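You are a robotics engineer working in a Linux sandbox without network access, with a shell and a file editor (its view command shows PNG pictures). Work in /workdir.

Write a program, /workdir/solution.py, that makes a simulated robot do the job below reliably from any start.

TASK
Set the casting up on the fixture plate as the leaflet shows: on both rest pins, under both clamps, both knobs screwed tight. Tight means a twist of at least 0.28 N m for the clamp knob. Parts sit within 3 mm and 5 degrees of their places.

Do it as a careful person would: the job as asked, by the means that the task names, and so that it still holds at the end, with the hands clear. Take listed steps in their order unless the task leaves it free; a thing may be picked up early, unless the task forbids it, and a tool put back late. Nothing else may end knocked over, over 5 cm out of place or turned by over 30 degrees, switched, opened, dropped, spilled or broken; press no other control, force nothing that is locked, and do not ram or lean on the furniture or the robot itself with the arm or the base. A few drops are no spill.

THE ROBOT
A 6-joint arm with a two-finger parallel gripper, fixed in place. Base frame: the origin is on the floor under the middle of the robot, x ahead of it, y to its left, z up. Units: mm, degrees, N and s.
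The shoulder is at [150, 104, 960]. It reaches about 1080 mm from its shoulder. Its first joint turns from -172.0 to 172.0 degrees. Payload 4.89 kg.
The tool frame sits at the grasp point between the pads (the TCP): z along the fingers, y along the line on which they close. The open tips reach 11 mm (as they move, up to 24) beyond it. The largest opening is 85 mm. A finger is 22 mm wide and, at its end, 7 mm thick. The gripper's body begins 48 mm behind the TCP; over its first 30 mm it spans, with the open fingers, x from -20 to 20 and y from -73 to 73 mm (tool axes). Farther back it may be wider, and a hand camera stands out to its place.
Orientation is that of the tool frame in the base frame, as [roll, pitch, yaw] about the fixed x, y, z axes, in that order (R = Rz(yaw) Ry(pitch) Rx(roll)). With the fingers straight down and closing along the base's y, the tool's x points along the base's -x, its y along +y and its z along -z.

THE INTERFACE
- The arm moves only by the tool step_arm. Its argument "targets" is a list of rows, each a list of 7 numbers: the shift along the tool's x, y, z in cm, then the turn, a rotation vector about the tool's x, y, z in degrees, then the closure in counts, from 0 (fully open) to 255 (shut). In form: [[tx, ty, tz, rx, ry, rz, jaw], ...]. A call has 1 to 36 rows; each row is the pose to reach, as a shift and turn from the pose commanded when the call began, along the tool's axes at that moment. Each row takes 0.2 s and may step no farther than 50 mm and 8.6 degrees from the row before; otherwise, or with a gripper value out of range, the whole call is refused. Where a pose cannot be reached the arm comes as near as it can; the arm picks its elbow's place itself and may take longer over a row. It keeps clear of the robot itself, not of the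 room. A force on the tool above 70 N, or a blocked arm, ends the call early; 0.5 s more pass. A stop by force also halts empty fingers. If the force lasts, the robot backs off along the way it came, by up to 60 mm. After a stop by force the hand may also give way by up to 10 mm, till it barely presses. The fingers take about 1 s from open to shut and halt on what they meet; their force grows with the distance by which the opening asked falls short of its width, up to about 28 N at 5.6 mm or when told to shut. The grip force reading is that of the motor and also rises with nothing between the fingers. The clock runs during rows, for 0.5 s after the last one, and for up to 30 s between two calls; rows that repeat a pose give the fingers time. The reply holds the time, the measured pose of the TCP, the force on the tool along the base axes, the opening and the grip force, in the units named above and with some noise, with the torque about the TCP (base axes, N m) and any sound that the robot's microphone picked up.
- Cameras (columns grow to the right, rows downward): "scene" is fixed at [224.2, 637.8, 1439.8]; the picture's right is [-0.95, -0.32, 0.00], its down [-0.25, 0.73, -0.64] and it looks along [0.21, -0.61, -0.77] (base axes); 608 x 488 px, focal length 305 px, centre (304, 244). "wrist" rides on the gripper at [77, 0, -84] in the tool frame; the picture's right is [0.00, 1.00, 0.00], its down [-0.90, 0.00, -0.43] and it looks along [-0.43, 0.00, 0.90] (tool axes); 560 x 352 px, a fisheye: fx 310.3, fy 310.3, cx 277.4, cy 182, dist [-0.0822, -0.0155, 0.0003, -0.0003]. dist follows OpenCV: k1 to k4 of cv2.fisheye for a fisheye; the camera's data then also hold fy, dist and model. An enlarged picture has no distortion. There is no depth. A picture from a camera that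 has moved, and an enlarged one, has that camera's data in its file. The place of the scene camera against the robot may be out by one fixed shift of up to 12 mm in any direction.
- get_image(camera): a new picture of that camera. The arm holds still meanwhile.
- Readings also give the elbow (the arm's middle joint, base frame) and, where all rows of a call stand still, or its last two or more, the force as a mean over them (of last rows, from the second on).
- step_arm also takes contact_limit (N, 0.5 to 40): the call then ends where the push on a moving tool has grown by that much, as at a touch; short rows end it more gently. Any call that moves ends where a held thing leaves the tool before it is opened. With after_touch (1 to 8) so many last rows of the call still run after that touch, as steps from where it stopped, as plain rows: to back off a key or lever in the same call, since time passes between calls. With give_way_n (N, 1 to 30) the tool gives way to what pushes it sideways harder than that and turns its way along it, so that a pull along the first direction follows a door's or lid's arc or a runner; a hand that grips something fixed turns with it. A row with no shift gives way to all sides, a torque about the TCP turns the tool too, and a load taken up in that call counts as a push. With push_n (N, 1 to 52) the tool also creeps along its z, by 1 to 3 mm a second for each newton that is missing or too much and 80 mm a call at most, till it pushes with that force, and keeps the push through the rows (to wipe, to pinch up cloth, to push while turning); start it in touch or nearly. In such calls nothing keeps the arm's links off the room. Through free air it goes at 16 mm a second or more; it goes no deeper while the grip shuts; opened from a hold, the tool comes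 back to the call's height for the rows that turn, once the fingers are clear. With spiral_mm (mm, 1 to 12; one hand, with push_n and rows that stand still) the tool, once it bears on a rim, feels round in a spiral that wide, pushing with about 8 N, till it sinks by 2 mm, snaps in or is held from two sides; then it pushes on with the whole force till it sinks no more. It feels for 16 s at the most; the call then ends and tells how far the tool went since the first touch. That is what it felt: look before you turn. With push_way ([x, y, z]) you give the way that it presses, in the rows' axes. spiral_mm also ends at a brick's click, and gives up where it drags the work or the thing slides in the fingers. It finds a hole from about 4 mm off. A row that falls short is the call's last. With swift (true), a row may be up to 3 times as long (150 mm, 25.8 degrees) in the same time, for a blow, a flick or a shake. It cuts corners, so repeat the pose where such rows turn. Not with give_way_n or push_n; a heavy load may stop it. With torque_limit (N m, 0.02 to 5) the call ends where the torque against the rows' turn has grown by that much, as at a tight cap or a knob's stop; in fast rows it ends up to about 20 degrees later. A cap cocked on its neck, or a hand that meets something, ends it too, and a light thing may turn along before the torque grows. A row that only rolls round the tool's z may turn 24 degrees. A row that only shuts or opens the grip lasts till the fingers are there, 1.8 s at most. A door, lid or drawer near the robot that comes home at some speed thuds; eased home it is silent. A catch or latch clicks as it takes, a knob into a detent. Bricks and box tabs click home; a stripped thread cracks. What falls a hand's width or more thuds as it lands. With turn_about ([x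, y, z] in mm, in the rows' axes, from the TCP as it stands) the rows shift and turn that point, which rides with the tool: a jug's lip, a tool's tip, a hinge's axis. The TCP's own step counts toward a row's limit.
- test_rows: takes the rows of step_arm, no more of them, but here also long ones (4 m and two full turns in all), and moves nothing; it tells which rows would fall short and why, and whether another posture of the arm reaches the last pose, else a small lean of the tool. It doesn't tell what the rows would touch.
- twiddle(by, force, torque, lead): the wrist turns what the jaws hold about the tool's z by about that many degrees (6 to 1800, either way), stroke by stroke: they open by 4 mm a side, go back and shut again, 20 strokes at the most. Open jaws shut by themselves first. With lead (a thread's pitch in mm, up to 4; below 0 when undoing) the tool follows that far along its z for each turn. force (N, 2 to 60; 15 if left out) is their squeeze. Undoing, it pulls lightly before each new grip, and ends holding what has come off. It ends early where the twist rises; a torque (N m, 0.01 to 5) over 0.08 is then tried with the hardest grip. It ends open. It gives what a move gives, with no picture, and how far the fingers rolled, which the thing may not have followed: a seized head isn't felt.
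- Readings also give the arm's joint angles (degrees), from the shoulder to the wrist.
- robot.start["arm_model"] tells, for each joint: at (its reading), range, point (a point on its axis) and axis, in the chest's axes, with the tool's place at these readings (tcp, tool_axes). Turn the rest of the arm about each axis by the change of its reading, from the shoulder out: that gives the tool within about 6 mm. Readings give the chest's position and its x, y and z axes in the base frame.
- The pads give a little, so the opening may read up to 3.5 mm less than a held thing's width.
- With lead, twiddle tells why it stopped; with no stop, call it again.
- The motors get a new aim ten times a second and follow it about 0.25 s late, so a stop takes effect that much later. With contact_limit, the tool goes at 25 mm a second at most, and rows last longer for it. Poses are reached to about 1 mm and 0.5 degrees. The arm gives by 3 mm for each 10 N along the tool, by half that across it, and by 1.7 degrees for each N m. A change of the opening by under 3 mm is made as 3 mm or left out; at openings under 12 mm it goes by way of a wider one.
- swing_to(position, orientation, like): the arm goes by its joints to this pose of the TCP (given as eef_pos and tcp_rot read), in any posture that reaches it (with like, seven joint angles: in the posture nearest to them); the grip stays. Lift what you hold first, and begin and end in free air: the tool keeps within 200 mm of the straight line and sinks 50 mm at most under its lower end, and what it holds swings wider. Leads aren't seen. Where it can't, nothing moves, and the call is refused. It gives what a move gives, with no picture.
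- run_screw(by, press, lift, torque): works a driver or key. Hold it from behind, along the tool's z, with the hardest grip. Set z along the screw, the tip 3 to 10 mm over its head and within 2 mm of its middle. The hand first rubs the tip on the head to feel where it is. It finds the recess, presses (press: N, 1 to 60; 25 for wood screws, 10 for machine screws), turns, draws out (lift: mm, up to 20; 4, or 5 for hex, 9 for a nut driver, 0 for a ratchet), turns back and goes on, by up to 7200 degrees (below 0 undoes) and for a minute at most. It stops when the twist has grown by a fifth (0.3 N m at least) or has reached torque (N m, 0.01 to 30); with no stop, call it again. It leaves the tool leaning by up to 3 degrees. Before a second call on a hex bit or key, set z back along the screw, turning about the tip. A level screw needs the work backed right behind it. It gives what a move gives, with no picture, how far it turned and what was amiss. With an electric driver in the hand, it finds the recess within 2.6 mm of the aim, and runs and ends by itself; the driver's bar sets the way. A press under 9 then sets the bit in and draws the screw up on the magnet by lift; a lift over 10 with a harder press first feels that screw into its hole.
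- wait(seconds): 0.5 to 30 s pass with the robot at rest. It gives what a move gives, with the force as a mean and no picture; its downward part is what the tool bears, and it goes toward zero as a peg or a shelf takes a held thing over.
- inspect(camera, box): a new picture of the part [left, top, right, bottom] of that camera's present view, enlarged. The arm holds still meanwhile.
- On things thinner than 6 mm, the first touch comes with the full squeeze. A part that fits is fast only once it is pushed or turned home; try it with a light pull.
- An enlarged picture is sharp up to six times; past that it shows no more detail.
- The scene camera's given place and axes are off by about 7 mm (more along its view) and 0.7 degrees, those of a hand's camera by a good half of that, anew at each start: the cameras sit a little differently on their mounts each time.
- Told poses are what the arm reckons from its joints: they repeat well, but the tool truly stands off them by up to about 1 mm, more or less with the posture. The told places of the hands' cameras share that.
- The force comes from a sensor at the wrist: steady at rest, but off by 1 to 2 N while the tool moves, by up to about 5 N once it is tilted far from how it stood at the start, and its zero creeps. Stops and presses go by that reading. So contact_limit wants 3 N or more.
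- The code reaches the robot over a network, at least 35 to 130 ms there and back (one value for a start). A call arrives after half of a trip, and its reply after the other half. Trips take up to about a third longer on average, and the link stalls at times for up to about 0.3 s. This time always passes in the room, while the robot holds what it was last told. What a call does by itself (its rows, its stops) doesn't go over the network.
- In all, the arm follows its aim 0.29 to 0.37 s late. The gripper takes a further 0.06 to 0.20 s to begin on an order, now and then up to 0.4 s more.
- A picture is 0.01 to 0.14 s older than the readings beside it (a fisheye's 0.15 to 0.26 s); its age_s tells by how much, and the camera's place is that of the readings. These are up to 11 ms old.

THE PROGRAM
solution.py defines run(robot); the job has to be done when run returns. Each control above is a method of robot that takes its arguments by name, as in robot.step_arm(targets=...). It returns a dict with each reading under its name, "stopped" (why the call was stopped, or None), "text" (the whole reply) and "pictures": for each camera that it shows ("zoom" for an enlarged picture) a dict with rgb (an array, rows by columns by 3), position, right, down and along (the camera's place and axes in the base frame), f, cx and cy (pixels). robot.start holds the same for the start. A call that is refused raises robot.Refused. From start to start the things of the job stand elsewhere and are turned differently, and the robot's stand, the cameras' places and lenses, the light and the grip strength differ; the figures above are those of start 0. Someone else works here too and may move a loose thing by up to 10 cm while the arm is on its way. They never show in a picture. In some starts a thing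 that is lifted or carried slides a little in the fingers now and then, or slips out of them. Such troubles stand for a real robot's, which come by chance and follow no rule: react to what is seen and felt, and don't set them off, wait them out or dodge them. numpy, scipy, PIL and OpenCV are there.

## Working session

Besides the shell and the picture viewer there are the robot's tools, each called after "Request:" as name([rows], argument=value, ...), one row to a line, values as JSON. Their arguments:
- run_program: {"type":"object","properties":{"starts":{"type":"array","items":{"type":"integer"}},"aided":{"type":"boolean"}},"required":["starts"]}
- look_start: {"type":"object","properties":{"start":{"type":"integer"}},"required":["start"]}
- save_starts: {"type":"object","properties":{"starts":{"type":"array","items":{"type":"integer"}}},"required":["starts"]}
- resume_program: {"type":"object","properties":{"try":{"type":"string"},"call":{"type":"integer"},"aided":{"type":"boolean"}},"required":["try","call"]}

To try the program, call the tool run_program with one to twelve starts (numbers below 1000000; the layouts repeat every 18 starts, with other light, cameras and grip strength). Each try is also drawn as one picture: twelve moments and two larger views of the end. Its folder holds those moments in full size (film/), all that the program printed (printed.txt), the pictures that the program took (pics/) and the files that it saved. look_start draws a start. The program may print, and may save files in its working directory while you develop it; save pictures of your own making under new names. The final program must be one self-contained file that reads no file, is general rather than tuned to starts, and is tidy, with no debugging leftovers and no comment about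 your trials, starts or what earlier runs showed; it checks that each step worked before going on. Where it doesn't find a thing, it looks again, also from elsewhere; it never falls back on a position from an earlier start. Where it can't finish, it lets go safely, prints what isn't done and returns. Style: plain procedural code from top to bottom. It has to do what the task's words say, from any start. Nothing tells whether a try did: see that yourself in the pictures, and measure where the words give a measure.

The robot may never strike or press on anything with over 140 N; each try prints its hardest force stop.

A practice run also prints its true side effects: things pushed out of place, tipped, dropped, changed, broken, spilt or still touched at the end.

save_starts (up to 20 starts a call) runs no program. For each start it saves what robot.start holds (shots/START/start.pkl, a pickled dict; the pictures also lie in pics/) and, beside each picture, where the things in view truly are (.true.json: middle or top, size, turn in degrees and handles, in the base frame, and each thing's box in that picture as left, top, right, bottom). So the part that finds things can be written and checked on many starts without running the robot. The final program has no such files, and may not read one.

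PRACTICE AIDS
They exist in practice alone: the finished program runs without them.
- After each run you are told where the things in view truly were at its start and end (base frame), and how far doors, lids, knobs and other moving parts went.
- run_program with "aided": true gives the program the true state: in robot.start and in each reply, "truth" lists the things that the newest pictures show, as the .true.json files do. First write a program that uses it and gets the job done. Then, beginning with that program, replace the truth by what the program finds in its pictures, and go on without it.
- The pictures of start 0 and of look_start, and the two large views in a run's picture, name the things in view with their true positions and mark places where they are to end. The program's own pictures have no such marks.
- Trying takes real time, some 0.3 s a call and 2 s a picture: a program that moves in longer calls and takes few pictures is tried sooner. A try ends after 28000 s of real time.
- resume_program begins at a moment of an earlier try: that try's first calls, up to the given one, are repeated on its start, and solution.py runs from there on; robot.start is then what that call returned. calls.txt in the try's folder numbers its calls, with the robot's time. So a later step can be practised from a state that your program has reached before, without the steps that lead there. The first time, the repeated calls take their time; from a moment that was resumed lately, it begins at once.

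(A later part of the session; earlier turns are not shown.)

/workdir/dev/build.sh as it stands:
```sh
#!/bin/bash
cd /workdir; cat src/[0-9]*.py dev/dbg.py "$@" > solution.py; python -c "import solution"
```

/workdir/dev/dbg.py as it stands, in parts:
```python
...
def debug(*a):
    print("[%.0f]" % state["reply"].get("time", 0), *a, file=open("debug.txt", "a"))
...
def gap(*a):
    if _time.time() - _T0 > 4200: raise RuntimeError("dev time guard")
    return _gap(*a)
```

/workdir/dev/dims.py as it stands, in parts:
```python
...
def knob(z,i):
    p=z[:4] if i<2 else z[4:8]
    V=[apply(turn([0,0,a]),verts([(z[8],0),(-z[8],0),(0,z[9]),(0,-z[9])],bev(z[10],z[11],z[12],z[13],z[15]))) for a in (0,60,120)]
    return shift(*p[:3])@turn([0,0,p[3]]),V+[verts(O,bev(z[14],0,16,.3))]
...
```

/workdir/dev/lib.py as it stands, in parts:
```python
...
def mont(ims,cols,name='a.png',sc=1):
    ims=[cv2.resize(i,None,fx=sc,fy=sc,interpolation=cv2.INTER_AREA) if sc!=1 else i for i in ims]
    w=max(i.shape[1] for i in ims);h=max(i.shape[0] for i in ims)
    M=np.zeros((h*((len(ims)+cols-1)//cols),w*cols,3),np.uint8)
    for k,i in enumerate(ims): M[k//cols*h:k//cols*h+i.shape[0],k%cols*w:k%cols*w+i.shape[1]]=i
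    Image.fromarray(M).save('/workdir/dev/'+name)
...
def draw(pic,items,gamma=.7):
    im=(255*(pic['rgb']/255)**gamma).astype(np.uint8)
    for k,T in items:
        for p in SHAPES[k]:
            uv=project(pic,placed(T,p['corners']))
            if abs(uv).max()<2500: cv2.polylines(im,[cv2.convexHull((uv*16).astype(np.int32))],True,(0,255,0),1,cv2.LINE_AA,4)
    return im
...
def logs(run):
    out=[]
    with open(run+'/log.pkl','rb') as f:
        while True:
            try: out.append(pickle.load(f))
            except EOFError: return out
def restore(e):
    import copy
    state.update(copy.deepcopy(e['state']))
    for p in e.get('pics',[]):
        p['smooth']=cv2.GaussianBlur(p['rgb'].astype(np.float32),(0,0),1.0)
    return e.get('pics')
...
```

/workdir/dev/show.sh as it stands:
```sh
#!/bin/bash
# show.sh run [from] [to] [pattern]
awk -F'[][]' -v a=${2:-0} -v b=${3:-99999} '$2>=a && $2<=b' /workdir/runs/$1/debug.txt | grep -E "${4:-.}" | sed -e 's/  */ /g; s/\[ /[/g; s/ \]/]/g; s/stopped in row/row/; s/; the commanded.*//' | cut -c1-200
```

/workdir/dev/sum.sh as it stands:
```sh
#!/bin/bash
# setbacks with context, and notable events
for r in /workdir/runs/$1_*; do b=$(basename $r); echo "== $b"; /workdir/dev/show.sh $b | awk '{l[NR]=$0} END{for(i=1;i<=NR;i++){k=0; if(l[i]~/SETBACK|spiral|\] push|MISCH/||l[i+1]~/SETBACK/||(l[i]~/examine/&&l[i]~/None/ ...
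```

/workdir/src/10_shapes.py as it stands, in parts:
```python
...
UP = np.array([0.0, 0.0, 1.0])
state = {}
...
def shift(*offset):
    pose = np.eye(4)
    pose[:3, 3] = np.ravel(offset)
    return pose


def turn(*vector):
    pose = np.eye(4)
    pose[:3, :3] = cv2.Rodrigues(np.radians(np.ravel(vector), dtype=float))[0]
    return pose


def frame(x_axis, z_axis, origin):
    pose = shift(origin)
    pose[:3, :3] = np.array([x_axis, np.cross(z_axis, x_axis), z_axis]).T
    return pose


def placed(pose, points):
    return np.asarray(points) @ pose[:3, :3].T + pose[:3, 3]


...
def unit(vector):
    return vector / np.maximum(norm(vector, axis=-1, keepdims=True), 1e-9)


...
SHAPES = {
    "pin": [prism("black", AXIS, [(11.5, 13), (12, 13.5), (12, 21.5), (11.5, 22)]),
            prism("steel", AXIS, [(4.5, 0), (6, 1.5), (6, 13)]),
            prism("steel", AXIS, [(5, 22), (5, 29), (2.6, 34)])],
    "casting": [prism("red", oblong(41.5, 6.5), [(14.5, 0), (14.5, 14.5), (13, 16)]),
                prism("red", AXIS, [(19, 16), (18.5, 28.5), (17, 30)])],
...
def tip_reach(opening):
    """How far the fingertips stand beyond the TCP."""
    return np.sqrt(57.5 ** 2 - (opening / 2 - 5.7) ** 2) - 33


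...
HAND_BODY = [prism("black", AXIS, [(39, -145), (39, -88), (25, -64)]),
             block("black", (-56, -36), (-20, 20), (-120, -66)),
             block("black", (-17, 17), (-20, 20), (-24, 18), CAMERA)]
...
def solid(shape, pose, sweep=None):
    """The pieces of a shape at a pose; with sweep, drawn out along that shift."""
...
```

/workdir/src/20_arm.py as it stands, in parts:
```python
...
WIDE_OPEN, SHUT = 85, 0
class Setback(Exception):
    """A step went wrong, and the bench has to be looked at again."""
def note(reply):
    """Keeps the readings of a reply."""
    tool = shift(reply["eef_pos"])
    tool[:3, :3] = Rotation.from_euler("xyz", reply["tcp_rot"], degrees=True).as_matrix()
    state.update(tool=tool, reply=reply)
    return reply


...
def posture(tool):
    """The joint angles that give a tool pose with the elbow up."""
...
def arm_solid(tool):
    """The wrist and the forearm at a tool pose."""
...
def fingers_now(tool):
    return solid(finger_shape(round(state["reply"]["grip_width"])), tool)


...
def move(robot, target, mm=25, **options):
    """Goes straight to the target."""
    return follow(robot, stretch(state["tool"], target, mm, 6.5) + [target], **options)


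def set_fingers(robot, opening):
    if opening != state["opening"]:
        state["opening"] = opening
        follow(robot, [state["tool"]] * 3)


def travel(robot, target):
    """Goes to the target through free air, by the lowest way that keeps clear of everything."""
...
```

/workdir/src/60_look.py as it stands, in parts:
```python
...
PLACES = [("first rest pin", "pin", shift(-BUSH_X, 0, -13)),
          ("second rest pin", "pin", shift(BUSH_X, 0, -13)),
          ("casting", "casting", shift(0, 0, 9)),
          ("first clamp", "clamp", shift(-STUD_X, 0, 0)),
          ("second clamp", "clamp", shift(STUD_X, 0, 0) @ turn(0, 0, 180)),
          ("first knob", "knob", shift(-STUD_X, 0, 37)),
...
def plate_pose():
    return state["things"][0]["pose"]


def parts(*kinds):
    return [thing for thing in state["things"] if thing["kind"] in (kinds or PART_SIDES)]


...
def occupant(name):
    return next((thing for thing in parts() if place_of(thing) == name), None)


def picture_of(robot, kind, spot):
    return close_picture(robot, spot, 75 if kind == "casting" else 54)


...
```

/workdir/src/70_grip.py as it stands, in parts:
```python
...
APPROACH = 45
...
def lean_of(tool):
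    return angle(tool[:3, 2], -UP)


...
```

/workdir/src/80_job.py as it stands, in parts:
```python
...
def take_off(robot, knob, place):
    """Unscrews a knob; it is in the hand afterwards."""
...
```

```bash
cd /workdir; dev/sum.sh 022 | cut -c1-150; for s in 108 111 116; do dev/show.sh 022_start$s 0 9999 twiddle | cut -c1-190; done
```

```text
== 022_start108
[156] check [-0.49 1.7 0. -0. -0. -0.12] 0.03 tilt 0.3
[156] SETBACK the pin is no longer where it was
[311] seat pin first rest pin 0.61 [0.63 -0.86 0.66] tilt 0.7 48
[423] MISCH odd {'row 12': "the force on the tool changed by as much as was asked
[576] seat clamp second clamp 0.84 [0.4 -0.01 0.53] tilt 0.5 [] 19
[601] MISCH odd {'row 8': "the force on the tool changed by as much as was asked
[624] seat knob first knob 0.89 [0.33 6.17 0.12] tilt 0.1 [] 59
[864] seat knob first knob 0.89 [0.46 0.03 0.51] tilt 0.5 [] 20
[1044] seat knob second knob 0.97 [0.7 0.28 0.25] tilt 0.2 [] 47
[1116] seat knob second knob 0.82 [0.82 0.17 0.35] tilt 0.3 [] 37
[1156] seat knob first knob 0.97 [0.57 0.16 0.53] tilt 0.5 [] 52
[1212] seat clamp first clamp 0.89 [0.71 0.13 0.46] tilt 0.5 [] 19
== 022_start109
[281] check [0.28 -0.27 -0.03 0.02 0.02 -0.96] 0.55 tilt 23.5
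[289] in hand clamp [-1. -0.06 2.84 -0.14 -0.68 -0.06] 0.61 0.73 tilt 23.4 tilt 22.7
[321] seat clamp first clamp 0.97 [1.21 0.12 0.56] tilt 0.6 [] 11
[460] seat knob second knob 0.99 [0.08 7.12 0.55] tilt 0.6 [] 21
[640] seat knob first knob 0.98 [0.18 0.51 0.58] tilt 0.6 [] 7
[899] seat knob second knob 0.96 [0.12 0.31 0.53] tilt 0.5 [] 25
[994] seat clamp first clamp 0.88 [1. -0.04 0.58] tilt 0.4 [] 11
[1002] seat clamp second clamp 0.88 [0.76 -0.18 0.62] tilt 0.6 [] 10
== 022_start110
[323] seat clamp first clamp 0.99 [0.67 -0.27 0.62] tilt 0.6 [] 12
[393] MISCH odd {'row 8': "the force on the tool changed by as much as was asked
[416] seat knob first knob 0.96 [0.23 7.1 0.52] tilt 0.5 [] 52
[443] MISCH odd {'row 8': "the force on the tool changed by as much as was asked
[464] seat knob second knob 0.98 [0.17 6.86 0.2] tilt 0.2 [] 22
[831] seat knob second knob 0.94 [0.32 0.2 0.25] tilt 0.3 [] 41
[912] seat knob second knob 1.0 [0.17 0.19 0.63] tilt 0.6 [] 30
[951] seat knob first knob 0.98 [0.17 0.19 0.24] tilt 0.2 [] 31
[1010] seat clamp first clamp 0.89 [0.6 -0.27 0.5] tilt 0.3 [] 11
[1022] seat clamp second clamp 0.89 [0.4 -0.35 0.6] tilt 0.5 [] 12
== 022_start111
[304] seat clamp first clamp 0.95 [0.6 -0.41 0.63] tilt 0.6 [] 49
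[369] MISCH odd {'row 8': "the force on the tool changed by as much as was asked
[436] seat knob second knob 0.98 [0.24 6.59 0.32] tilt 0.3 [] 59
[823] seat knob first knob 0.97 [0.55 -0.25 0.53] tilt 0.5 [] 29
[898] seat knob first knob 0.98 [0.28 -0.31 0.64] tilt 0.6 [] 15
[957] seat clamp first clamp 0.89 [0.72 -0.2 0.39] tilt 0.4 [] 49
[971] seat clamp second clamp 0.93 [0.7 -0.38 0.74] tilt 0.3 [] 48
== 022_start112
[164] in hand pin [0.1 0.24 1.74 0.02 -0.5 -0.] 0.72 0.89 tilt 0.3 tilt 0.3
[168] MISCH odd {'row 12': "the force on the tool changed by as much as was asked
[310] seat pin second rest pin 0.67 [0.47 -0.31 0.34] tilt 0.3 19
[441] seat clamp second clamp 0.97 [0.78 -0.28 0.41] tilt 0.4 [] 19
[464] MISCH odd {'row 8': "the force on the tool changed by as much as was asked
[489] seat knob first knob 0.94 [0.34 7.19 0.37] tilt 0.4 [] 59
[536] seat knob second knob 0.88 [0.71 6.91 0.2] tilt 0.2 [] 58
[946] seat knob first knob 0.92 [0.43 0.03 0.27] tilt 0.3 [] 7
[1024] seat knob first knob 0.95 [0.42 0.34 0.29] tilt 0.3 [] 54
[1060] seat knob second knob 0.99 [0.42 0.13 0.12] tilt 0.1 [] 45
[1076] seat clamp first clamp 0.9 [0.1 -0.06 0.24] tilt 0.2 [] 18
[1088] seat clamp second clamp 0.95 [0.14 0.3 0.22] tilt 0.2 [] 19
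== 022_start113
[153] MISCH odd {'row 12': "the force on the tool changed by as much as was asked
[190] in hand pin [-0.8 -0.17 1.28 -0.02 -0.36 -0.] 0.8 0.84 tilt 0.4 tilt 0.4
[401] check [-0. -0. 0. 0. -0. 0.] 0.0 tilt 2.1
[401] SETBACK the knob is no longer where it was
[433] seat clamp first clamp 0.92 [0.16 0.45 0.23] tilt 0.1 [] 4
[450] seat knob first knob 0.6 [0.08 6.32 2.15] tilt 2.2 [] 14
[485] MISCH odd {'row 8': "the force on the tool changed by as much as was asked
[509] seat knob second knob 0.95 [0.27 7.17 0.36] tilt 0.4 [] 14
[936] seat knob second knob 0.98 [0.28 0.53 0.56] tilt 0.6 [] 23
[1009] seat knob second knob 0.97 [0.28 0.33 0.48] tilt 0.5 [] 5
[1025] seat clamp first clamp 0.9 [0.4 0.37 0.32] tilt 0.3 [] 4
[1032] seat clamp second clamp 0.99 [0.13 0.66 0.14] tilt 0.1 [] 4
== 022_start114
[136] examine pin [-96. 56. 4.] None
[145] examine pin [-96. 56. 4.] None
[406] in hand knob [-0.27 -0.34 2.06 -0.02 -0.09 0.03] 0.55 0.98 tilt 0.4 tilt 0.3
[409] MISCH odd {'row 8': "the force on the tool changed by as much as was asked
[434] seat knob first knob 0.99 [0.2 6.84 0.6] tilt 0.6 [] 41
[458] MISCH odd {'row 8': "the force on the tool changed by as much as was asked
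[662] seat knob first knob 0.99 [0.42 -0.31 0.24] tilt 0.2 [] 59
[846] seat knob second knob 0.92 [0.02 0.09 0.54] tilt 0.5 [] 59
[883] seat knob first knob 0.94 [1.08 0.64 0.5] tilt 0.5 [] 48
[923] seat knob second knob 0.96 [0.41 -0.1 0.59] tilt 0.6 [] 47
[960] seat knob first knob 0.96 [0.38 -0.13 0.29] tilt 0.3 [] 36
[998] seat knob second knob 0.93 [0.16 0.12 0.29] tilt 0.3 [] 28
[1019] seat clamp first clamp 0.92 [0.71 -0.38 0.71] tilt 0.2 [] 30
[1028] seat clamp second clamp 0.86 [0.48 -0.22 0.83] tilt 0.6 [] 30
== 022_start115
[253] in hand casting [-0.66 0.34 2.48 0. -6.23 0.3] 0.53 0.91 tilt 0.2 tilt 6.3
[369] seat clamp second clamp 0.97 [0.49 0.07 0.43] tilt 0.4 [] 1
[389] in hand knob [-0.03 -0.24 4.71 -0.02 0.19 0.01] 0.12 0.98 tilt 0.0 tilt 0.2
[418] seat knob first knob 0.98 [0.32 7.09 0.38] tilt 0.4 [] 11
[440] in hand knob [-0.22 0.18 7.08 0.02 0.13 -0.01] 0.37 0.85 tilt 0.3 tilt 0.2
[450] in hand knob [0.71 0.23 4.42 -0.01 0.51 0.03] 0.22 0.92 tilt 0.1 tilt 0.5
[453] MISCH odd {'row 8': "the force on the tool changed by as much as was asked
[475] seat knob second knob 0.97 [0.35 7.09 0.54] tilt 0.5 [] 10
[878] seat knob first knob 0.98 [0.1 0.74 0.56] tilt 0.6 [] 18
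[1020] seat clamp first clamp 0.93 [0.24 -0.38 0.5] tilt 0.5 [] 1
== 022_start116
[190] MISCH odd {'row 10': 'the held thing left the tool
[190] SETBACK row 10: the held thing left the tool
[294] examine pin [106. -6. 17.] None
[303] examine pin [106. -6. 17.] None
[320] examine pin [80. -11. 48.] None
[330] examine pin [80. -11. 48.] None
[341] examine pin [102. -40. 17.] None
[355] examine pin [102. -40. 17.] None
[370] examine pin [76. -43. 48.] None
[380] examine pin [76. -43. 48.] None
[424] MISCH odd {'row 13': "the force on the tool changed by as much as was asked
[559] MISCH odd {'row 6': 'the held thing left the tool
[559] SETBACK row 6: the held thing left the tool
[886] in hand knob [0.11 0.01 8.72 -0.01 0.18 0.03] 0.33 1.0 tilt 0.2 tilt 0.1
[890] MISCH odd {'row 8': "the force on the tool changed by as much as was asked
[912] seat knob first knob 1.0 [0.62 6.78 0.48] tilt 0.5 [] 44
[934] MISCH odd {'row 8': "the force on the tool changed by as much as was asked
[956] seat knob second knob 0.92 [0.04 6.68 0.59] tilt 0.6 [] 15
[1312] seat knob second knob 0.94 [0.17 -0.17 0.33] tilt 0.3 [] 36
[1349] seat knob first knob 0.96 [0.57 -0.43 0.1] tilt 0.1 [] 45
[1388] seat knob second knob 0.97 [0.07 -0.04 0.24] tilt 0.2 [] 16
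[1422] seat knob first knob 0.85 [0.56 -0.16 0.31] tilt 0.3 [] 34
[1461] seat knob second knob 0.98 [0.21 -0.18 0.06] tilt 0.1 [] 7
[1479] seat clamp first clamp 0.89 [0.58 -0.34 0.4] tilt 0.4 [] 5
[1488] seat clamp second clamp 0.9 [0.77 -0.23 1.03] tilt 0.5 [] 4
== 022_start117
[155] MISCH odd {'row 12': "the force on the tool changed by as much as was asked
[178] check [0. -0. 0. 0. 0. -0.] 0.0 tilt 1.4
[178] SETBACK the pin is no longer where it was
[357] MISCH odd {'row 12': "the force on the tool changed by as much as was asked
[396] in hand casting [0.31 0.05 2.2 0.01 4.31 0.09] 0.62 0.93 tilt 0.4 tilt 4.2
[447] in hand clamp [-0.31 0.48 2.23 -0.01 -1.04 0.01] 0.75 0.99 tilt 0.1 tilt 1.1
[469] seat clamp first clamp 0.96 [0.42 -0.12 0.42] tilt 0.2 [] 46
[1097] seat knob first knob 0.97 [0.22 -0.04 0.6] tilt 0.6 [] 6
[1137] seat knob second knob 0.99 [0.33 -0.02 0.13] tilt 0.1 [] 1
[1156] seat clamp first clamp 0.89 [0.71 -0.25 0.21] tilt 0.1 [] 46
[1162] seat clamp second clamp 0.96 [0.1 -0.06 0.4] tilt 0.1 [] 45
== 022_start118
[117] examine pin [103. 33. 17.] None
[128] examine pin [103. 33. 17.] None
[224] MISCH odd {'row 8': "the force on the tool changed by as much as was asked
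[307] MISCH odd {'row 12': "the force on the tool changed by as much as was asked
[391] MISCH odd {'row 8': "the force on the tool changed by as much as was asked
[500] seat knob first knob 0.99 [0.08 6.55 0.55] tilt 0.5 [] 14
[731] seat knob first knob 1.0 [0.08 -0.14 0.34] tilt 0.3 [] 31
[909] seat knob second knob 0.93 [0.21 0.16 0.21] tilt 0.2 [] 31
[989] seat knob second knob 0.97 [0.17 -0.03 0.26] tilt 0.3 [] 21
[1026] seat knob first knob 0.96 [0.15 -0.07 0.33] tilt 0.3 [] 4
[1066] seat knob second knob 0.96 [0.28 -0.08 0.54] tilt 0.5 [] 3
[1081] seat clamp first clamp 0.84 [0.31 -0.01 0.49] tilt 0.5 [] 3
== 022_start119
[124] examine pin [-4. 38. 15.] None
[133] examine pin [-4. 38. 15.] None
[177] MISCH odd {'row 8': "the force on the tool changed by as much as was asked
[402] MISCH odd {'row 12': "the force on the tool changed by as much as was asked
[404] push [0.08 0.94 1.82 0.07 -0.3 0.22] [2.4, 6.1, 0.2] 
[440] MISCH odd {'row 8': "the force on the tool changed by as much as was asked
[491] MISCH odd {'row 8': "the force on the tool changed by as much as was asked
[513] seat knob second knob 0.96 [1.12 6.52 0.36] tilt 0.4 [] 55
[698] seat knob first knob 0.96 [0.91 -0.21 0.42] tilt 0.4 [] 43
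[921] seat knob first knob 0.98 [0.84 -0.18 0.63] tilt 0.6 [] 20
[997] seat knob first knob 0.98 [1.08 -0.12 0.2] tilt 0.2 [] 6
[1054] seat clamp first clamp 0.9 [0.54 -0.06 0.78] tilt 0.5 [] 45
[1061] seat clamp second clamp 0.89 [0.79 -0.52 0.98] tilt 0.5 [] 45
[753] twiddle 0.12 900.0 [0.36 0.09 -1.41 0.6 0.19 0.41] None
[822] twiddle 0.12 900.0 [0.46 0.29 -2.59 0.6 -0.2 0.34] None
[850] twiddle 0.12 150.0 [0.86 0.29 -0.74 0.48 0.19 20.22] the twist at the wrist rose to the torque asked for
[944] twiddle 0.12 900.0 [-0.47 -0.27 -1.1 -0.04 -0.14 0.19] None
[1013] twiddle 0.12 900.0 [-0.17 -0.37 -0.77 0.59 -0.25 0.01] None
[1031] twiddle 0.12 122.0 [-0.67 0.33 -1.15 0.04 -0.51 -102.13] the twist at the wrist rose to the torque asked for
[1065] twiddle 0.42 8.0 [0.46 0.29 -0.27 0.25 0.26 -13.5] the twist at the wrist rose to the torque asked for
[1101] twiddle 0.42 0.0 [0.33 -0.57 -0.02 -0.13 -0.07 -8.85] the twist at the wrist rose to the torque asked for
[1142] twiddle 0.72 0.0 [0.46 0.09 -0.21 0. 0.2 -11.92] the twist at the wrist rose to the torque asked for
[1182] twiddle 0.72 0.0 [0.63 -0.07 -0.21 -0.26 -0.15 -13.95] the twist at the wrist rose to the torque asked for
[502] twiddle 0.12 900.0 [-0.7 -0.01 -0.93 0.16 0.31 -179.69] None
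[569] twiddle 0.12 900.0 [-0.6 -0.51 -1.7 0.2 -0.3 0.65] None
[596] twiddle 0.12 127.0 [-0.6 -0.21 0.24 0.15 -0.02 78.09] the twist at the wrist rose to the torque asked for
[686] twiddle 0.12 900.0 [-0.74 -0.31 -1.05 -0.24 0.38 0.74] None
[754] twiddle 0.12 900.0 [-0.54 0.19 -3.03 -0.43 -0.33 -0.41] None
[773] twiddle 0.12 105.0 [0.16 -0.01 -0.5 0.15 0.49 -98.75] the twist at the wrist rose to the torque asked for
[809] twiddle 0.42 8.0 [-0.7 -0.31 -0.06 -0.26 0.18 -17.25] the twist at the wrist rose to the torque asked for
[850] twiddle 0.42 8.0 [0.06 0.39 -0.26 -0.12 -0.34 -13.23] the twist at the wrist rose to the torque asked for
[885] twiddle 0.72 7.0 [-0.3 0.59 0.04 0.04 0.3 -11.31] the twist at the wrist rose to the torque asked for
[923] twiddle 0.72 7.0 [-0.84 -0.01 -0.66 0.08 -0.06 -18.29] the twist at the wrist rose to the torque asked for
[1022] twiddle 0.12 900.0 [0.22 -0.51 -2.23 0.3 0.08 -179.72] None
[1088] twiddle 0.12 900.0 [-0.28 -1.31 -2.01 -0.03 -0.73 -0.16] None
[1116] twiddle 0.12 128.0 [0.02 -1.01 0.12 -0. 0. 77.87] the twist at the wrist rose to the torque asked for
[1212] twiddle 0.12 900.0 [-0.07 -0.41 -1.73 -0.41 0.01 -0.68] None
[1281] twiddle 0.12 900.0 [0.13 -0.51 -2.61 -0.14 0.25 0.06] None
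[1299] twiddle 0.12 106.0 [-0.27 -0.71 -0.48 0.26 0.25 -97.99] the twist at the wrist rose to the torque asked for
[1335] twiddle 0.42 8.0 [0.52 -0.61 -0.55 0.18 0.24 -16.25] the twist at the wrist rose to the torque asked for
[1375] twiddle 0.42 8.0 [-0.47 -0.51 -0.15 0.27 -0.09 -18.64] the twist at the wrist rose to the torque asked for
[1409] twiddle 0.72 0.0 [-0.08 0.09 -0.05 -0.11 0.59 -8.42] the twist at the wrist rose to the torque asked for
[1448] twiddle 0.72 0.0 [0.43 0.79 0.15 -0.28 -0.22 -8.29] the twist at the wrist rose to the torque asked for
```

View /workdir/runs/022_start116/film.png

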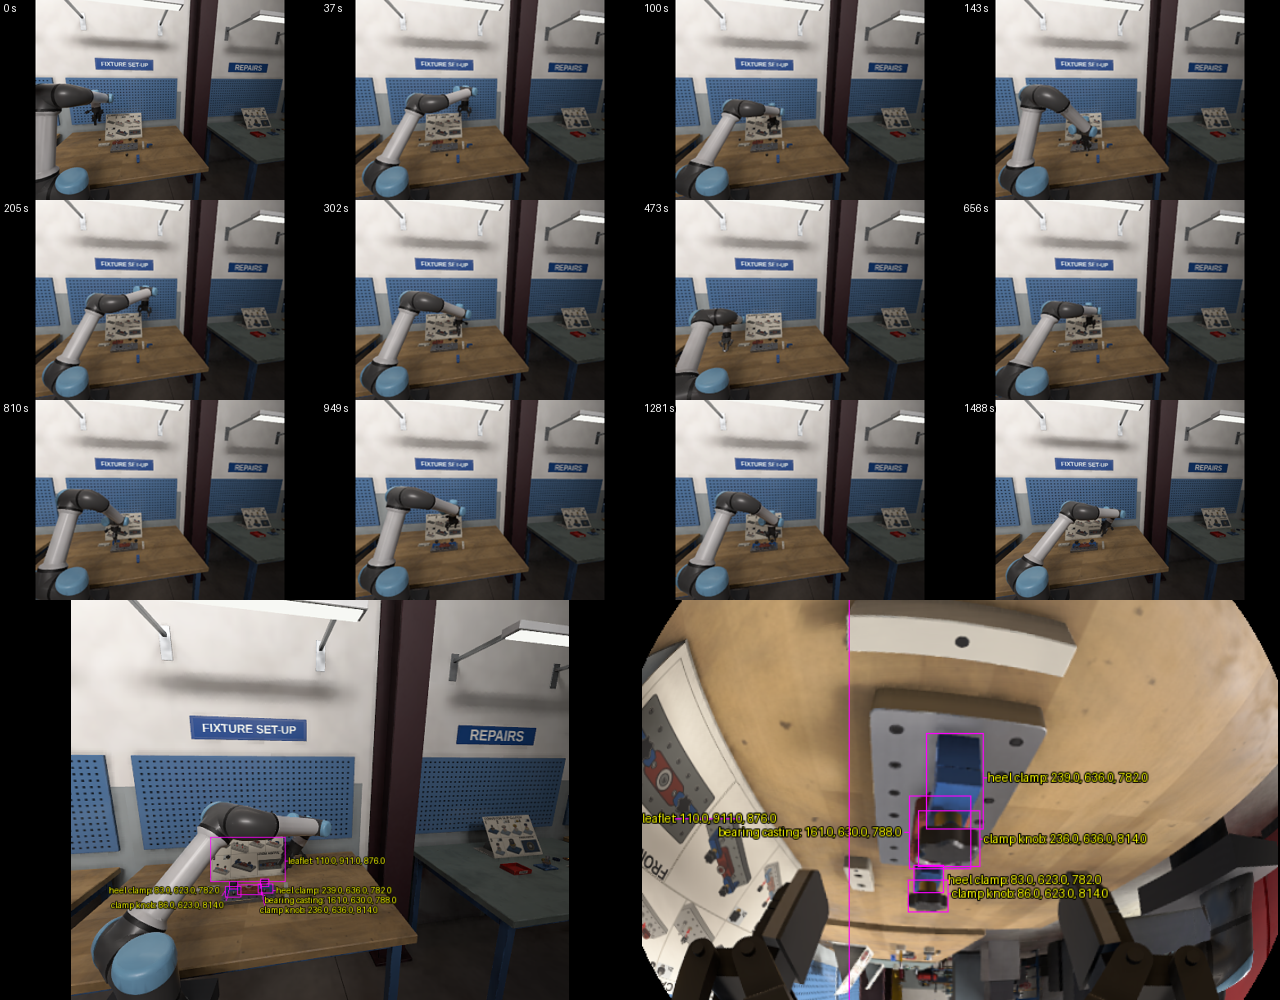

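```bash
cd /workdir; sed -i 's/ 0\\.\[0-6\]\[0-9\]\* \\\[\//[a-z] 0\\.[0-6][0-9]* \\[\//' dev/sum.sh; sed -i 's/if(k)print l\[i\]/if(k\&\&l[i]!~\/as much as was asked\/)print l[i]/' dev/sum.sh; dev/show.sh 022_start116 0 960 "leaflet|plan|shut|check|SETB" ; cd dev; cat t_leaf.py
```

```text
[37] leaflet 1.91 [-24.94 189.69 1.15]
[128] plan pin drawback 3 width 24 leans 1 0 rooms [6 36] [5.48 36.] to [-38. 0. -13.] 0
[143] check [-0.45 0.27 0.02 -0.01 0. -1.13] 0.96 tilt 0.6
[148] shut 23.9 [-0.05 -0. -0.04]
[173] plan pin drawback 2 width 24 leans 0 0 rooms [4.47 36.] [5.48 36.] to [38. 0. -13.] 0
[180] check [-0.45 -0.2 0.01 -0.01 -0. 0.38] 0.98 tilt 0.2
[185] shut 23.6 [0.34 0. -0.62]
[190] SETBACK row 10: the held thing left the tool
[205] leaflet 1.88 [-25.02 190.05 1.17]
[406] plan pin drawback 53 width 24 leans 37 27 rooms [6 36] [6 36] to [-353. -14. -15.] 63
[406] plan pin drawback 126 width 24 leans 42 42 rooms [3.33 32.] [6 36] to [-354. -13. 3.] 127
[420] check [0.42 -0.49 -0. 0. -0. 0.7] 0.75 tilt 127.3
[425] shut 23.9 [-0.54 0. 1.57]
[457] plan pin drawback 52 width 24 leans 36 27 rooms [5.36 36.] [6 36] to [-353. -14. -15.] 63
[468] check [-0.44 -0.06 0.01 -0. -0. -0.2] 0.94 tilt 126.4
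[473] shut 23.6 [-0.06 0. -0.46]
[499] plan pin drawback 49 width 24 leans 28 34 rooms [6 36] [6 36] to [-360. 0. -20.] 0
[508] check [-0.48 -0.22 -0.01 0. 0. 0.46] 0.87 tilt 62.0
[513] shut 23.6 [0.25 -0. -0.16]
[539] plan pin drawback 3 width 24 leans 1 0 rooms [6 36] [5.48 36.] to [38. 0. -13.] 0
[550] check [-0.19 0.1 0.02 -0.01 -0. -1.31] 0.98 tilt 0.6
[555] shut 23.9 [0.02 -0. 0.86]
[559] SETBACK row 6: the held thing left the tool
[571] leaflet 1.9 [-24.67 191.12 0.9]
[660] plan pin drawback 53 width 24 leans 29 34 rooms [4.59 36.] [6 36] to [-240. -30. -20.] 0
[671] check [0.06 -0.59 0.01 0. 0. -0.18] 0.89 tilt 61.9
[676] shut 23.9 [0.15 -0. 0.66]
[703] plan pin drawback 2 width 24 leans 0 0 rooms [6 36] [5.48 36.] to [38. 0. -13.] 0
[712] check [-0.16 -0.51 0.01 0. 0. -0.03] 0.97 tilt 0.2
[717] shut 23.6 [0.07 -0. -0.01]
[745] plan casting drawback 9 width 42 leans 1 0 rooms [6 54] [6 54] to [0. 0. 9.] 0
[756] check [-0.28 -0.38 -0.04 0.01 0.04 0.22] 0.94 tilt 1.5
[761] shut 41.4 [-0.08 -0. 0.64]
[788] plan clamp drawback 18 width 26 leans 23 0 rooms [6 38] [6 38] to [-75. 0. 0.] 0
[794] check [-0.03 0.35 0.04 -0.01 -0.02 -0.06] 0.78 tilt 23.1
[800] shut 25.8 [-0.39 0. 0.02]
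[830] plan clamp drawback 22 width 26 leans 24 0 rooms [6 38] [6 38] to [75. 0. 0.] 0
[836] check [-0.43 0.24 0.09 0.02 -0. -0.06] 0.95 tilt 23.8
[842] shut 25.8 [-0.82 0. -0.21]
[869] plan knob drawback 3 width 36 leans 1 0 rooms [6 48] [6 48] to [-75. 0. 37.] 0
[874] check [-0.21 -0.36 0.02 0. 0. -0.19] 0.92 tilt 0.6
[879] shut 36.1 [-0.06 -0. -0.88]
[912] plan knob drawback 2 width 36 leans 0 0 rooms [6 48] [6 48] to [75. 0. 37.] 0
[918] check [-0.16 0.07 0.01 -0. -0. 0.09] 0.87 tilt 0.3
[923] shut 36.1 [0.25 0. 0.3]
from lib import *
for r in sys.argv[1:]:
    last=None
    for e in logs(r):
        for t in e['state'].get('truth',[]):
            if t['name']=='leaflet':
                c=np.r_[t['centre'],t['yaw']]
                if last is not None and abs(c-last[1]).max()>.25: print(r,last[0],e['state']['reply']['time'],c-last[1])
                last=(e['state']['reply']['time'],c)
```

```bash
cd /workdir/dev; cat > t_gap.py <<'E'
from lib import *
r='/workdir/runs/'+sys.argv[1]; ims=[]
for e in logs(r):
    t=e['state']['reply']['time']
    if not float(sys.argv[2])<t<float(sys.argv[3]): continue
    pics=restore(e)
    if not parts('leaflet'): continue
    L=solid(SHAPES['leaflet'],parts('leaflet')[0]['pose'])
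    tool=state['tool']@shift(0,0,45*(e['tag']=='check'))
    g=[gap(p,L,99) for p in (fingers_now(tool),solid(HAND_BODY,tool),arm_solid(tool))]
    if min(g)<45:
        print(e['tag'],t,np.array(g),placed(inv(plate_pose()),tool[:3,3]),lean_of(tool), inv(plate_pose())[:3,:3]@tool[:3,1])
        ims.append(draw(pics[-1],[('leaflet',parts('leaflet')[0]['pose'])]+([(e['thing']['kind'],e['thing']['pose'])] if e.get('thing') else [])))
mont(ims[:4],2,sc=.6)
E
python t_gap.py 022_start116 200 575
```

```text
examine 281.4 [47.09 44.54 99.  ] [ 22.4  161.45 118.32] 5.200000000000017 [ 0.7   0.71 -0.  ]
check 420.1 [ 1.28 68.56 99.  ] [-185.57  164.25   11.46] 41.78370511031903 [ 0.55 -0.81 -0.21]
hand 427.6 [18.02 83.24 99.  ] [-185.99  164.15   42.82] 41.78370511031903 [ 0.55 -0.81 -0.21]
```

View /workdir/dev/a.png

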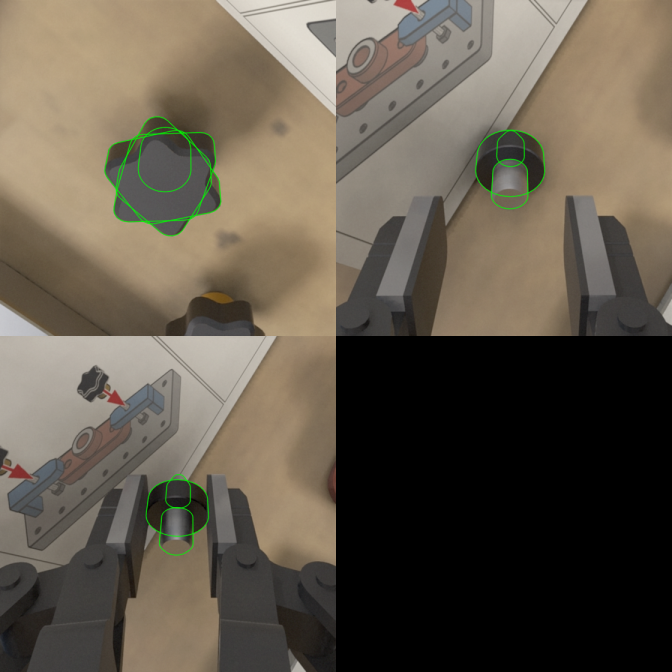

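```bash
cd /workdir/dev; cat > m_off.py <<'E'
_tighten = tighten
_done = []
def tighten(robot, knob, place):
    when = int(abs(plate_pose()[0, 3])) > 300
    if not _done and knob.get("stages done", 0) == (2 if when else 0):
        _done.append(1)
        debug("MISCH take off")
        take_off(robot, knob, place)
        debug("MISCH after", state["reply"]["grip_width"], state["held"] is not None, state["reply"]["text"][:300].replace("\n", "|"))
        raise Setback("taken off")
    _tighten(robot, knob, place)
E
./build.sh dev/m_off.py
```

```text
(no output)
```

Request:
run_program(starts=[1,2], aided=true)

```text
start 1: the program ran to its end; ended at 1152 s after 365 calls; force stops 0; side effects: none; picture: runs/023_start1/film.png
truly, at the start (base frame, mm): bearing casting middle [48.0, 771.0, 745.0], turned 4.0 degrees; rest pin middle [-66.0, 588.0, 747.0], turned -163.0 degrees; heel clamp middle [358.0, 805.0, 738.0], turned -158.0 degrees; rest pin middle [97.0, 717.0, 747.0], turned 106.0 degrees; heel clamp middle [462.0, 531.0, 738.0], turned 128.0 degrees; clamp knob middle [148.0, 566.0, 744.0], turned -89.0 degrees; clamp knob middle [216.0, 797.0, 744.0], turned -62.0 degrees
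truly, at the end (base frame, mm): bearing casting middle [107.0, 651.0, 774.0], turned 10.0 degrees; heel clamp middle [30.0, 637.0, 769.0], turned -170.0 degrees; rest pin middle [144.0, 658.0, 754.0], turned 11.0 degrees; heel clamp middle [184.0, 664.0, 769.0], turned 10.0 degrees; clamp knob middle [33.0, 637.0, 801.0], turned 159.0 degrees; clamp knob middle [181.0, 664.0, 801.0], turned 14.0 degrees; leaflet middle [9.0, 920.0, 863.0], turned 13.0 degrees
Setback: taken off
The casting is clamped and both knobs are tight.

start 2: the program ran to its end; ended at 1752 s after 459 calls; force stops 0; side effects: none; picture: runs/023_start2/film.png
truly, at the start (base frame, mm): bearing casting middle [457.0, 628.0, 761.0], turned -149.0 degrees; rest pin middle [478.0, 328.0, 763.0], turned 161.0 degrees; heel clamp middle [743.0, 30.0, 754.0], turned 68.0 degrees; rest pin middle [602.0, 436.0, 763.0], turned 163.0 degrees; heel clamp middle [774.0, 321.0, 754.0], turned 3.0 degrees; clamp knob middle [660.0, 117.0, 760.0], turned 1.0 degrees; clamp knob middle [921.0, 112.0, 760.0], turned 169.0 degrees
truly, at the end (base frame, mm): bearing casting middle [658.0, 290.0, 790.0], turned 132.0 degrees; rest pin middle [684.0, 261.0, 770.0], turned 69.0 degrees; heel clamp middle [605.0, 348.0, 785.0], turned 132.0 degrees; heel clamp middle [711.0, 231.0, 785.0], turned -48.0 degrees; clamp knob middle [608.0, 345.0, 817.0], turned -19.0 degrees; clamp knob middle [709.0, 233.0, 817.0], turned -107.0 degrees; leaflet middle [876.0, 482.0, 879.0], turned -51.0 degrees
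Setback: the pin is no longer where it was
Setback: taken off
The casting is clamped and both knobs are tight.
```

```bash
cd /workdir; for s in 1 2; do dev/show.sh 023_start$s | grep -A16 "MISCH take off" | cut -c1-200; echo; done; grep "MISCH after" runs/023_start2/debug.txt
```

```text
[439] MISCH take off
[471] twiddle 1.5 -300.0 [0.76 -1.43 6.85 -0.07 -0.36 119.77] it has come off its thread and is still held
[471] MISCH after 35.9 True time: 471.4|eef_pos: [33.8, 637.2, 835.6]|tcp_rot: [180.0, -0.3, 48.8]|contact_force: [0.9, -0.6, -0.5]|torque: [0.07, 0.11, 0.0]|grip_width: 35.9|finger_force: 43.0|joint 
[471] SETBACK taken off
[483] MISCH odd {'row 8': "the force on the tool changed by as much as was asked
[500] leaflet 1.7 [-45.47 191.16 2.06]
[510] seat casting casting 0.96 [0.38 0.11 0.88] err [-0.44 0.62 1.53] tilt 0.9/0 10
[523] seat clamp first clamp 0.9 [0.23 -0.36 0.28] err [-0.26 0.94 0.57] tilt 0.3/0 [109, -160, -0.0, 1.0] 10
[546] seat clamp second clamp 0.93 [0.33 -0.58 0.76] err [-0.09 0.34 0.35] tilt 0.8/0 [109, -160, -0.0, 1.0] 10
[557] seat knob second knob 0.99 [0.57 6.96 0.3] err [-0.38 1.3 0.88] tilt 0.3/0 [109, -160, -0.0, 1.0] 19
[567] examine pin [-242. -31. -3.] ('knob', 'err [-0.65 0.44 0.93] tilt 0.6/0', 0.94)
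[567] plan knob drawback 2 width 36 leans 1 0 rooms [6 48] [6 48] to [-75. 0. 37.] 0
[576] check [0.06 0.24 0.04 0. -0. 0.02] 0.91 err [-0.65 0.44 0.93] tilt 0.6/0
[581] shut 35.9 [-0.2 -0. 0.3]
[583] in hand knob [0.14 0.13 0.13 -0.01 -0.08 0.04] 0.97 0.97 err [-0.7 0.86 1.43] tilt 0.4/0 err [-0.77 0.67 1.3] tilt 0.5/0
[588] in hand knob [-0.11 -0.17 -0.17 -0.01 -0.02 0.03] 1.01 1.01 err [-0.3 -0.01 1.3] tilt 0.3/0 err [-0.43 0.14 1.47] tilt 0.3/0
[591] MISCH odd {'row 8': "the force on the tool changed by as much as was asked

[1081] MISCH take off
[1165] twiddle 1.5 -890.0 [-0.32 -0.34 4.75 0.81 -1.1 169.54] None
[1232] twiddle 1.5 -720.0 [-0.52 -0.14 3.86 0.44 0.23 0.34] None
[1296] twiddle 1.5 -720.0 [-1.02 0.16 8.06 0.36 0.35 -0.18] it has come off its thread and is still held
[1296] MISCH after 35.8 True time: 1295.8|eef_pos: [607.4, 344.8, 850.1]|tcp_rot: [-179.7, 0.4, -8.7]|contact_force: [0.1, 1.0, -0.2]|torque: [-0.12, 0.0, 0.0]|grip_width: 35.8|finger_force: 21.6|join
[1296] SETBACK taken off
[1308] MISCH odd {'row 8': "the force on the tool changed by as much as was asked
[1326] leaflet 1.76 [-2.29 197.46 -3.02]
[1336] seat casting casting 0.88 [0.66 0.42 1.57] err [0.4 -0.54 0.7] tilt 1.6/0 12
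[1342] seat clamp first clamp 0.9 [0.99 0.32 1.2] err [0.79 0.34 0.1] tilt 1.2/0 [-69, -91, -0.0, -0.0] 12
[1354] seat clamp second clamp 0.79 [0.59 -0.04 0.28] err [0.01 0.17 -0.26] tilt 0.1/0 [-69, -91, -0.0, -0.0] 12
[1363] seat knob second knob 0.94 [0.18 0.12 0.79] err [-0.19 0.06 -0.1] tilt 0.8/0 [-69, -91, -0.0, -0.0] 29
[1373] examine pin [-238. -30. -3.] ('knob', 'err [0.11 -0.65 0.26] tilt 0.2/0', 0.92)
[1373] plan knob drawback 2 width 36 leans 0 0 rooms [6 48] [6 48] to [-75. -0. 37.] 0
[1386] check [0.28 -0.25 0.01 0. 0. 0.] 0.89 err [0.11 -0.65 0.26] tilt 0.2/0
[1391] shut 35.8 [0.31 0. -0.13]
[1393] in hand knob [0.1 -0.49 0.11 -0.01 0.01 -0.01] 1.0 1.0 err [-0.08 -0.67 0.26] tilt 0.2/0 err [0.25 -1.05 0.16] tilt 0.2/0

[1296] MISCH after 35.8 True time: 1295.8|eef_pos: [607.4, 344.8, 850.1]|tcp_rot: [-179.7, 0.4, -8.7]|contact_force: [0.1, 1.0, -0.2]|torque: [-0.12, 0.0, 0.0]|grip_width: 35.8|finger_force: 21.6|joint angles: [20.1, 30.8, 0.0, 95.6, 126.2, 89.6, -151.2]|elbow: [262.0, 81.0, 1324.9]|chest position: [-0.1, 0.1, 960.0]|chest axes
```

```bash
cd /workdir/dev; cat > m_proof.py <<'E'
_run = run
def run(robot):
    _run(robot)
    def yaw(knob):
        picture_of(robot, "knob", knob["pose"][:3, 3])
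        ts = [t for t in state["truth"] if t["name"] == "clamp knob"]
        return min(ts, key=lambda t: norm(knob["pose"][:3, 3] - t["centre"]))["yaw"]
    for name, _, place in PLACES[-2:]:
        knob = occupant(name)
        position = placed(plate_pose() @ place, [0, 0, 10 + tip_reach(36)])
        on_flats = frame(unit(knob["pose"][:3, 0] * [1, 1, 0]), -UP, position)
        tool = min((on_flats @ turn(0, 0, spin) for spin in range(0, 360, 60)), key=lambda pose: abs(posture(pose)[6]))
        set_fingers(robot, 52)
        travel(robot, tool @ shift(0, 0, -APPROACH))
        move(robot, tool, 4, contact_limit=8)
        zero = np.mean([note(robot.wait(seconds=.5))["torque"][2] for _ in range(4)]); y0 = yaw(knob)
        set_fingers(robot, SHUT)
        out = []
        for k in range(14):
            note(robot.step_arm(targets=[[0, 0, 0, 0, 0, 1, 255]] * 2))
            t = np.mean([note(robot.wait(seconds=.5))["torque"][2] for _ in range(3)]) - zero
            out.append("%.2f/%.0f" % (t, yaw(knob) - y0))
            if abs(t) > .5: break
        set_fingers(robot, 52)
        debug("PROOF", name, *out, "after", yaw(knob) - y0)
        move(robot, state["tool"] @ shift(0, 0, -APPROACH), 5, contact_limit=15)
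E
./build.sh dev/m_proof.py
```

```text
(no output)
```

Request:
run_program(starts=[120,121,122,123,124,125], aided=true)

```text
start 120: the program ran to its end; ended at 1319 s after 543 calls; force stops 0; side effects: none; picture: runs/024_start120/film.png
truly, at the start (base frame, mm): bearing casting middle [550.0, -506.0, 747.0], turned 81.0 degrees; rest pin middle [298.0, -535.0, 749.0], turned 98.0 degrees; heel clamp middle [312.0, -474.0, 740.0], turned 29.0 degrees; rest pin middle [502.0, -750.0, 749.0], turned 157.0 degrees; heel clamp middle [94.0, -608.0, 740.0], turned 29.0 degrees; clamp knob middle [350.0, -765.0, 746.0], turned 106.0 degrees; clamp knob middle [162.0, -929.0, 746.0], turned 156.0 degrees
truly, at the end (base frame, mm): bearing casting middle [397.0, -618.0, 776.0], turned -175.0 degrees; heel clamp middle [475.0, -612.0, 771.0], turned 4.0 degrees; rest pin middle [359.0, -621.0, 756.0], turned 4.0 degrees; heel clamp middle [319.0, -624.0, 771.0], turned -176.0 degrees; clamp knob middle [471.0, -612.0, 803.0], turned 151.0 degrees; clamp knob middle [322.0, -624.0, 803.0], turned -128.0 degrees; leaflet middle [451.0, -928.0, 865.0], turned -180.0 degrees
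Setback: the pin is no longer where it was
The casting is clamped and both knobs are tight.

start 121: the program ran to its end; ended at 1378 s after 547 calls; force stops 0; side effects: none; picture: runs/024_start121/film.png
truly, at the start (base frame, mm): bearing casting middle [18.0, 622.0, 763.0], turned 169.0 degrees; rest pin middle [71.0, 724.0, 765.0], turned 122.0 degrees; heel clamp middle [211.0, 738.0, 765.0], turned 51.0 degrees; rest pin middle [131.0, 543.0, 765.0], turned -179.0 degrees; heel clamp middle [389.0, 766.0, 756.0], turned 14.0 degrees; clamp knob middle [473.0, 528.0, 762.0], turned -22.0 degrees; clamp knob middle [290.0, 767.0, 762.0], turned -165.0 degrees
truly, at the end (base frame, mm): bearing casting middle [227.0, 665.0, 792.0], turned 5.0 degrees; rest pin middle [265.0, 668.0, 772.0], turned 4.0 degrees; heel clamp middle [305.0, 672.0, 787.0], turned 5.0 degrees; rest pin middle [189.0, 662.0, 772.0], turned 134.0 degrees; heel clamp middle [149.0, 657.0, 787.0], turned -175.0 degrees; clamp knob middle [153.0, 658.0, 819.0], turned 89.0 degrees; clamp knob middle [302.0, 671.0, 819.0], turned 116.0 degrees; leaflet middle [104.0, 916.0, 881.0], turned -4.0 degrees
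Setback: the part in the hand doesn't look as it should
Setback: the knob is no longer where it was
The casting is clamped and both knobs are tight.

start 122: the program ran to its end; ended at 1179 s after 466 calls; force stops 0; side effects: none; picture: runs/024_start122/film.png
truly, at the start (base frame, mm): bearing casting middle [338.0, 460.0, 749.0], turned 115.0 degrees; rest pin middle [537.0, 320.0, 746.0], turned -36.0 degrees; heel clamp middle [830.0, 232.0, 742.0], turned 81.0 degrees; rest pin middle [492.0, 669.0, 751.0], turned 142.0 degrees; heel clamp middle [740.0, 368.0, 751.0], turned 50.0 degrees; clamp knob middle [777.0, 119.0, 748.0], turned -81.0 degrees; clamp knob middle [645.0, 464.0, 748.0], turned 82.0 degrees
truly, at the end (base frame, mm): bearing casting middle [611.0, 377.0, 778.0], turned -41.0 degrees; rest pin middle [640.0, 353.0, 758.0], turned 78.0 degrees; heel clamp middle [552.0, 429.0, 773.0], turned 139.0 degrees; rest pin middle [582.0, 402.0, 758.0], turned 85.0 degrees; heel clamp middle [670.0, 326.0, 773.0], turned -43.0 degrees; clamp knob middle [554.0, 427.0, 805.0], turned 41.0 degrees; clamp knob middle [668.0, 329.0, 805.0], turned 65.0 degrees; leaflet middle [889.0, 519.0, 867.0], turned -35.0 degrees
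The casting is clamped and both knobs are tight.

start 123: the program ran to its end; ended at 1099 s after 383 calls; force stops 0; side effects: none; picture: runs/024_start123/film.png
truly, at the start (base frame, mm): bearing casting middle [357.0, 571.0, 763.0], turned 126.0 degrees; rest pin middle [351.0, 452.0, 765.0], turned -137.0 degrees; heel clamp middle [502.0, 282.0, 756.0], turned -165.0 degrees; rest pin middle [468.0, 726.0, 765.0], turned -58.0 degrees; heel clamp middle [822.0, 290.0, 756.0], turned -178.0 degrees; clamp knob middle [643.0, 557.0, 762.0], turned 25.0 degrees; clamp knob middle [739.0, 520.0, 762.0], turned 34.0 degrees
truly, at the end (base frame, mm): bearing casting middle [581.0, 456.0, 792.0], turned -31.0 degrees; rest pin middle [549.0, 475.0, 772.0], turned 178.0 degrees; heel clamp middle [514.0, 496.0, 787.0], turned 149.0 degrees; rest pin middle [614.0, 437.0, 772.0], turned -110.0 degrees; heel clamp middle [649.0, 416.0, 787.0], turned -31.0 degrees; clamp knob middle [646.0, 418.0, 819.0], turned 73.0 degrees; clamp knob middle [517.0, 494.0, 819.0], turned 115.0 degrees; leaflet middle [767.0, 673.0, 881.0], turned -32.0 degrees
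The casting is clamped and both knobs are tight.

start 124: the program ran to its end; ended at 1155 s after 462 calls; force stops 0; side effects: none; picture: runs/024_start124/film.png
truly, at the start (base frame, mm): bearing casting middle [362.0, 572.0, 759.0], turned 156.0 degrees; rest pin middle [465.0, 397.0, 761.0], turned 2.0 degrees; heel clamp middle [691.0, 191.0, 761.0], turned -61.0 degrees; rest pin middle [438.0, 309.0, 761.0], turned -135.0 degrees; heel clamp middle [485.0, 172.0, 752.0], turned 28.0 degrees; clamp knob middle [972.0, 173.0, 758.0], turned 143.0 degrees; clamp knob middle [724.0, 334.0, 758.0], turned 47.0 degrees
truly, at the end (base frame, mm): bearing casting middle [606.0, 279.0, 788.0], turned 139.0 degrees; rest pin middle [578.0, 304.0, 768.0], turned -43.0 degrees; heel clamp middle [664.0, 226.0, 783.0], turned -42.0 degrees; rest pin middle [634.0, 253.0, 768.0], turned -177.0 degrees; heel clamp middle [547.0, 331.0, 783.0], turned 138.0 degrees; clamp knob middle [662.0, 229.0, 815.0], turned -173.0 degrees; clamp knob middle [550.0, 328.0, 815.0], turned 126.0 degrees; leaflet middle [845.0, 488.0, 877.0], turned -51.0 degrees
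The casting is clamped and both knobs are tight.

start 125: the program ran to its end; ended at 1155 s after 437 calls; force stops 0; side effects: none; picture: runs/024_start125/film.png
truly, at the start (base frame, mm): bearing casting middle [266.0, 533.0, 763.0], turned -48.0 degrees; rest pin middle [443.0, 396.0, 765.0], turned 20.0 degrees; heel clamp middle [775.0, 392.0, 756.0], turned -117.0 degrees; rest pin middle [685.0, 477.0, 765.0], turned -5.0 degrees; heel clamp middle [858.0, 263.0, 756.0], turned 83.0 degrees; clamp knob middle [687.0, 185.0, 762.0], turned -121.0 degrees; clamp knob middle [500.0, 210.0, 762.0], turned 139.0 degrees
truly, at the end (base frame, mm): bearing casting middle [578.0, 342.0, 792.0], turned 147.0 degrees; rest pin middle [546.0, 363.0, 772.0], turned 16.0 degrees; heel clamp middle [644.0, 300.0, 787.0], turned -33.0 degrees; rest pin middle [610.0, 322.0, 772.0], turned -30.0 degrees; heel clamp middle [511.0, 384.0, 787.0], turned 147.0 degrees; clamp knob middle [515.0, 383.0, 819.0], turned -42.0 degrees; clamp knob middle [641.0, 302.0, 819.0], turned -162.0 degrees; leaflet middle [735.0, 614.0, 881.0], turned -35.0 degrees
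The casting is clamped and both knobs are tight.
```

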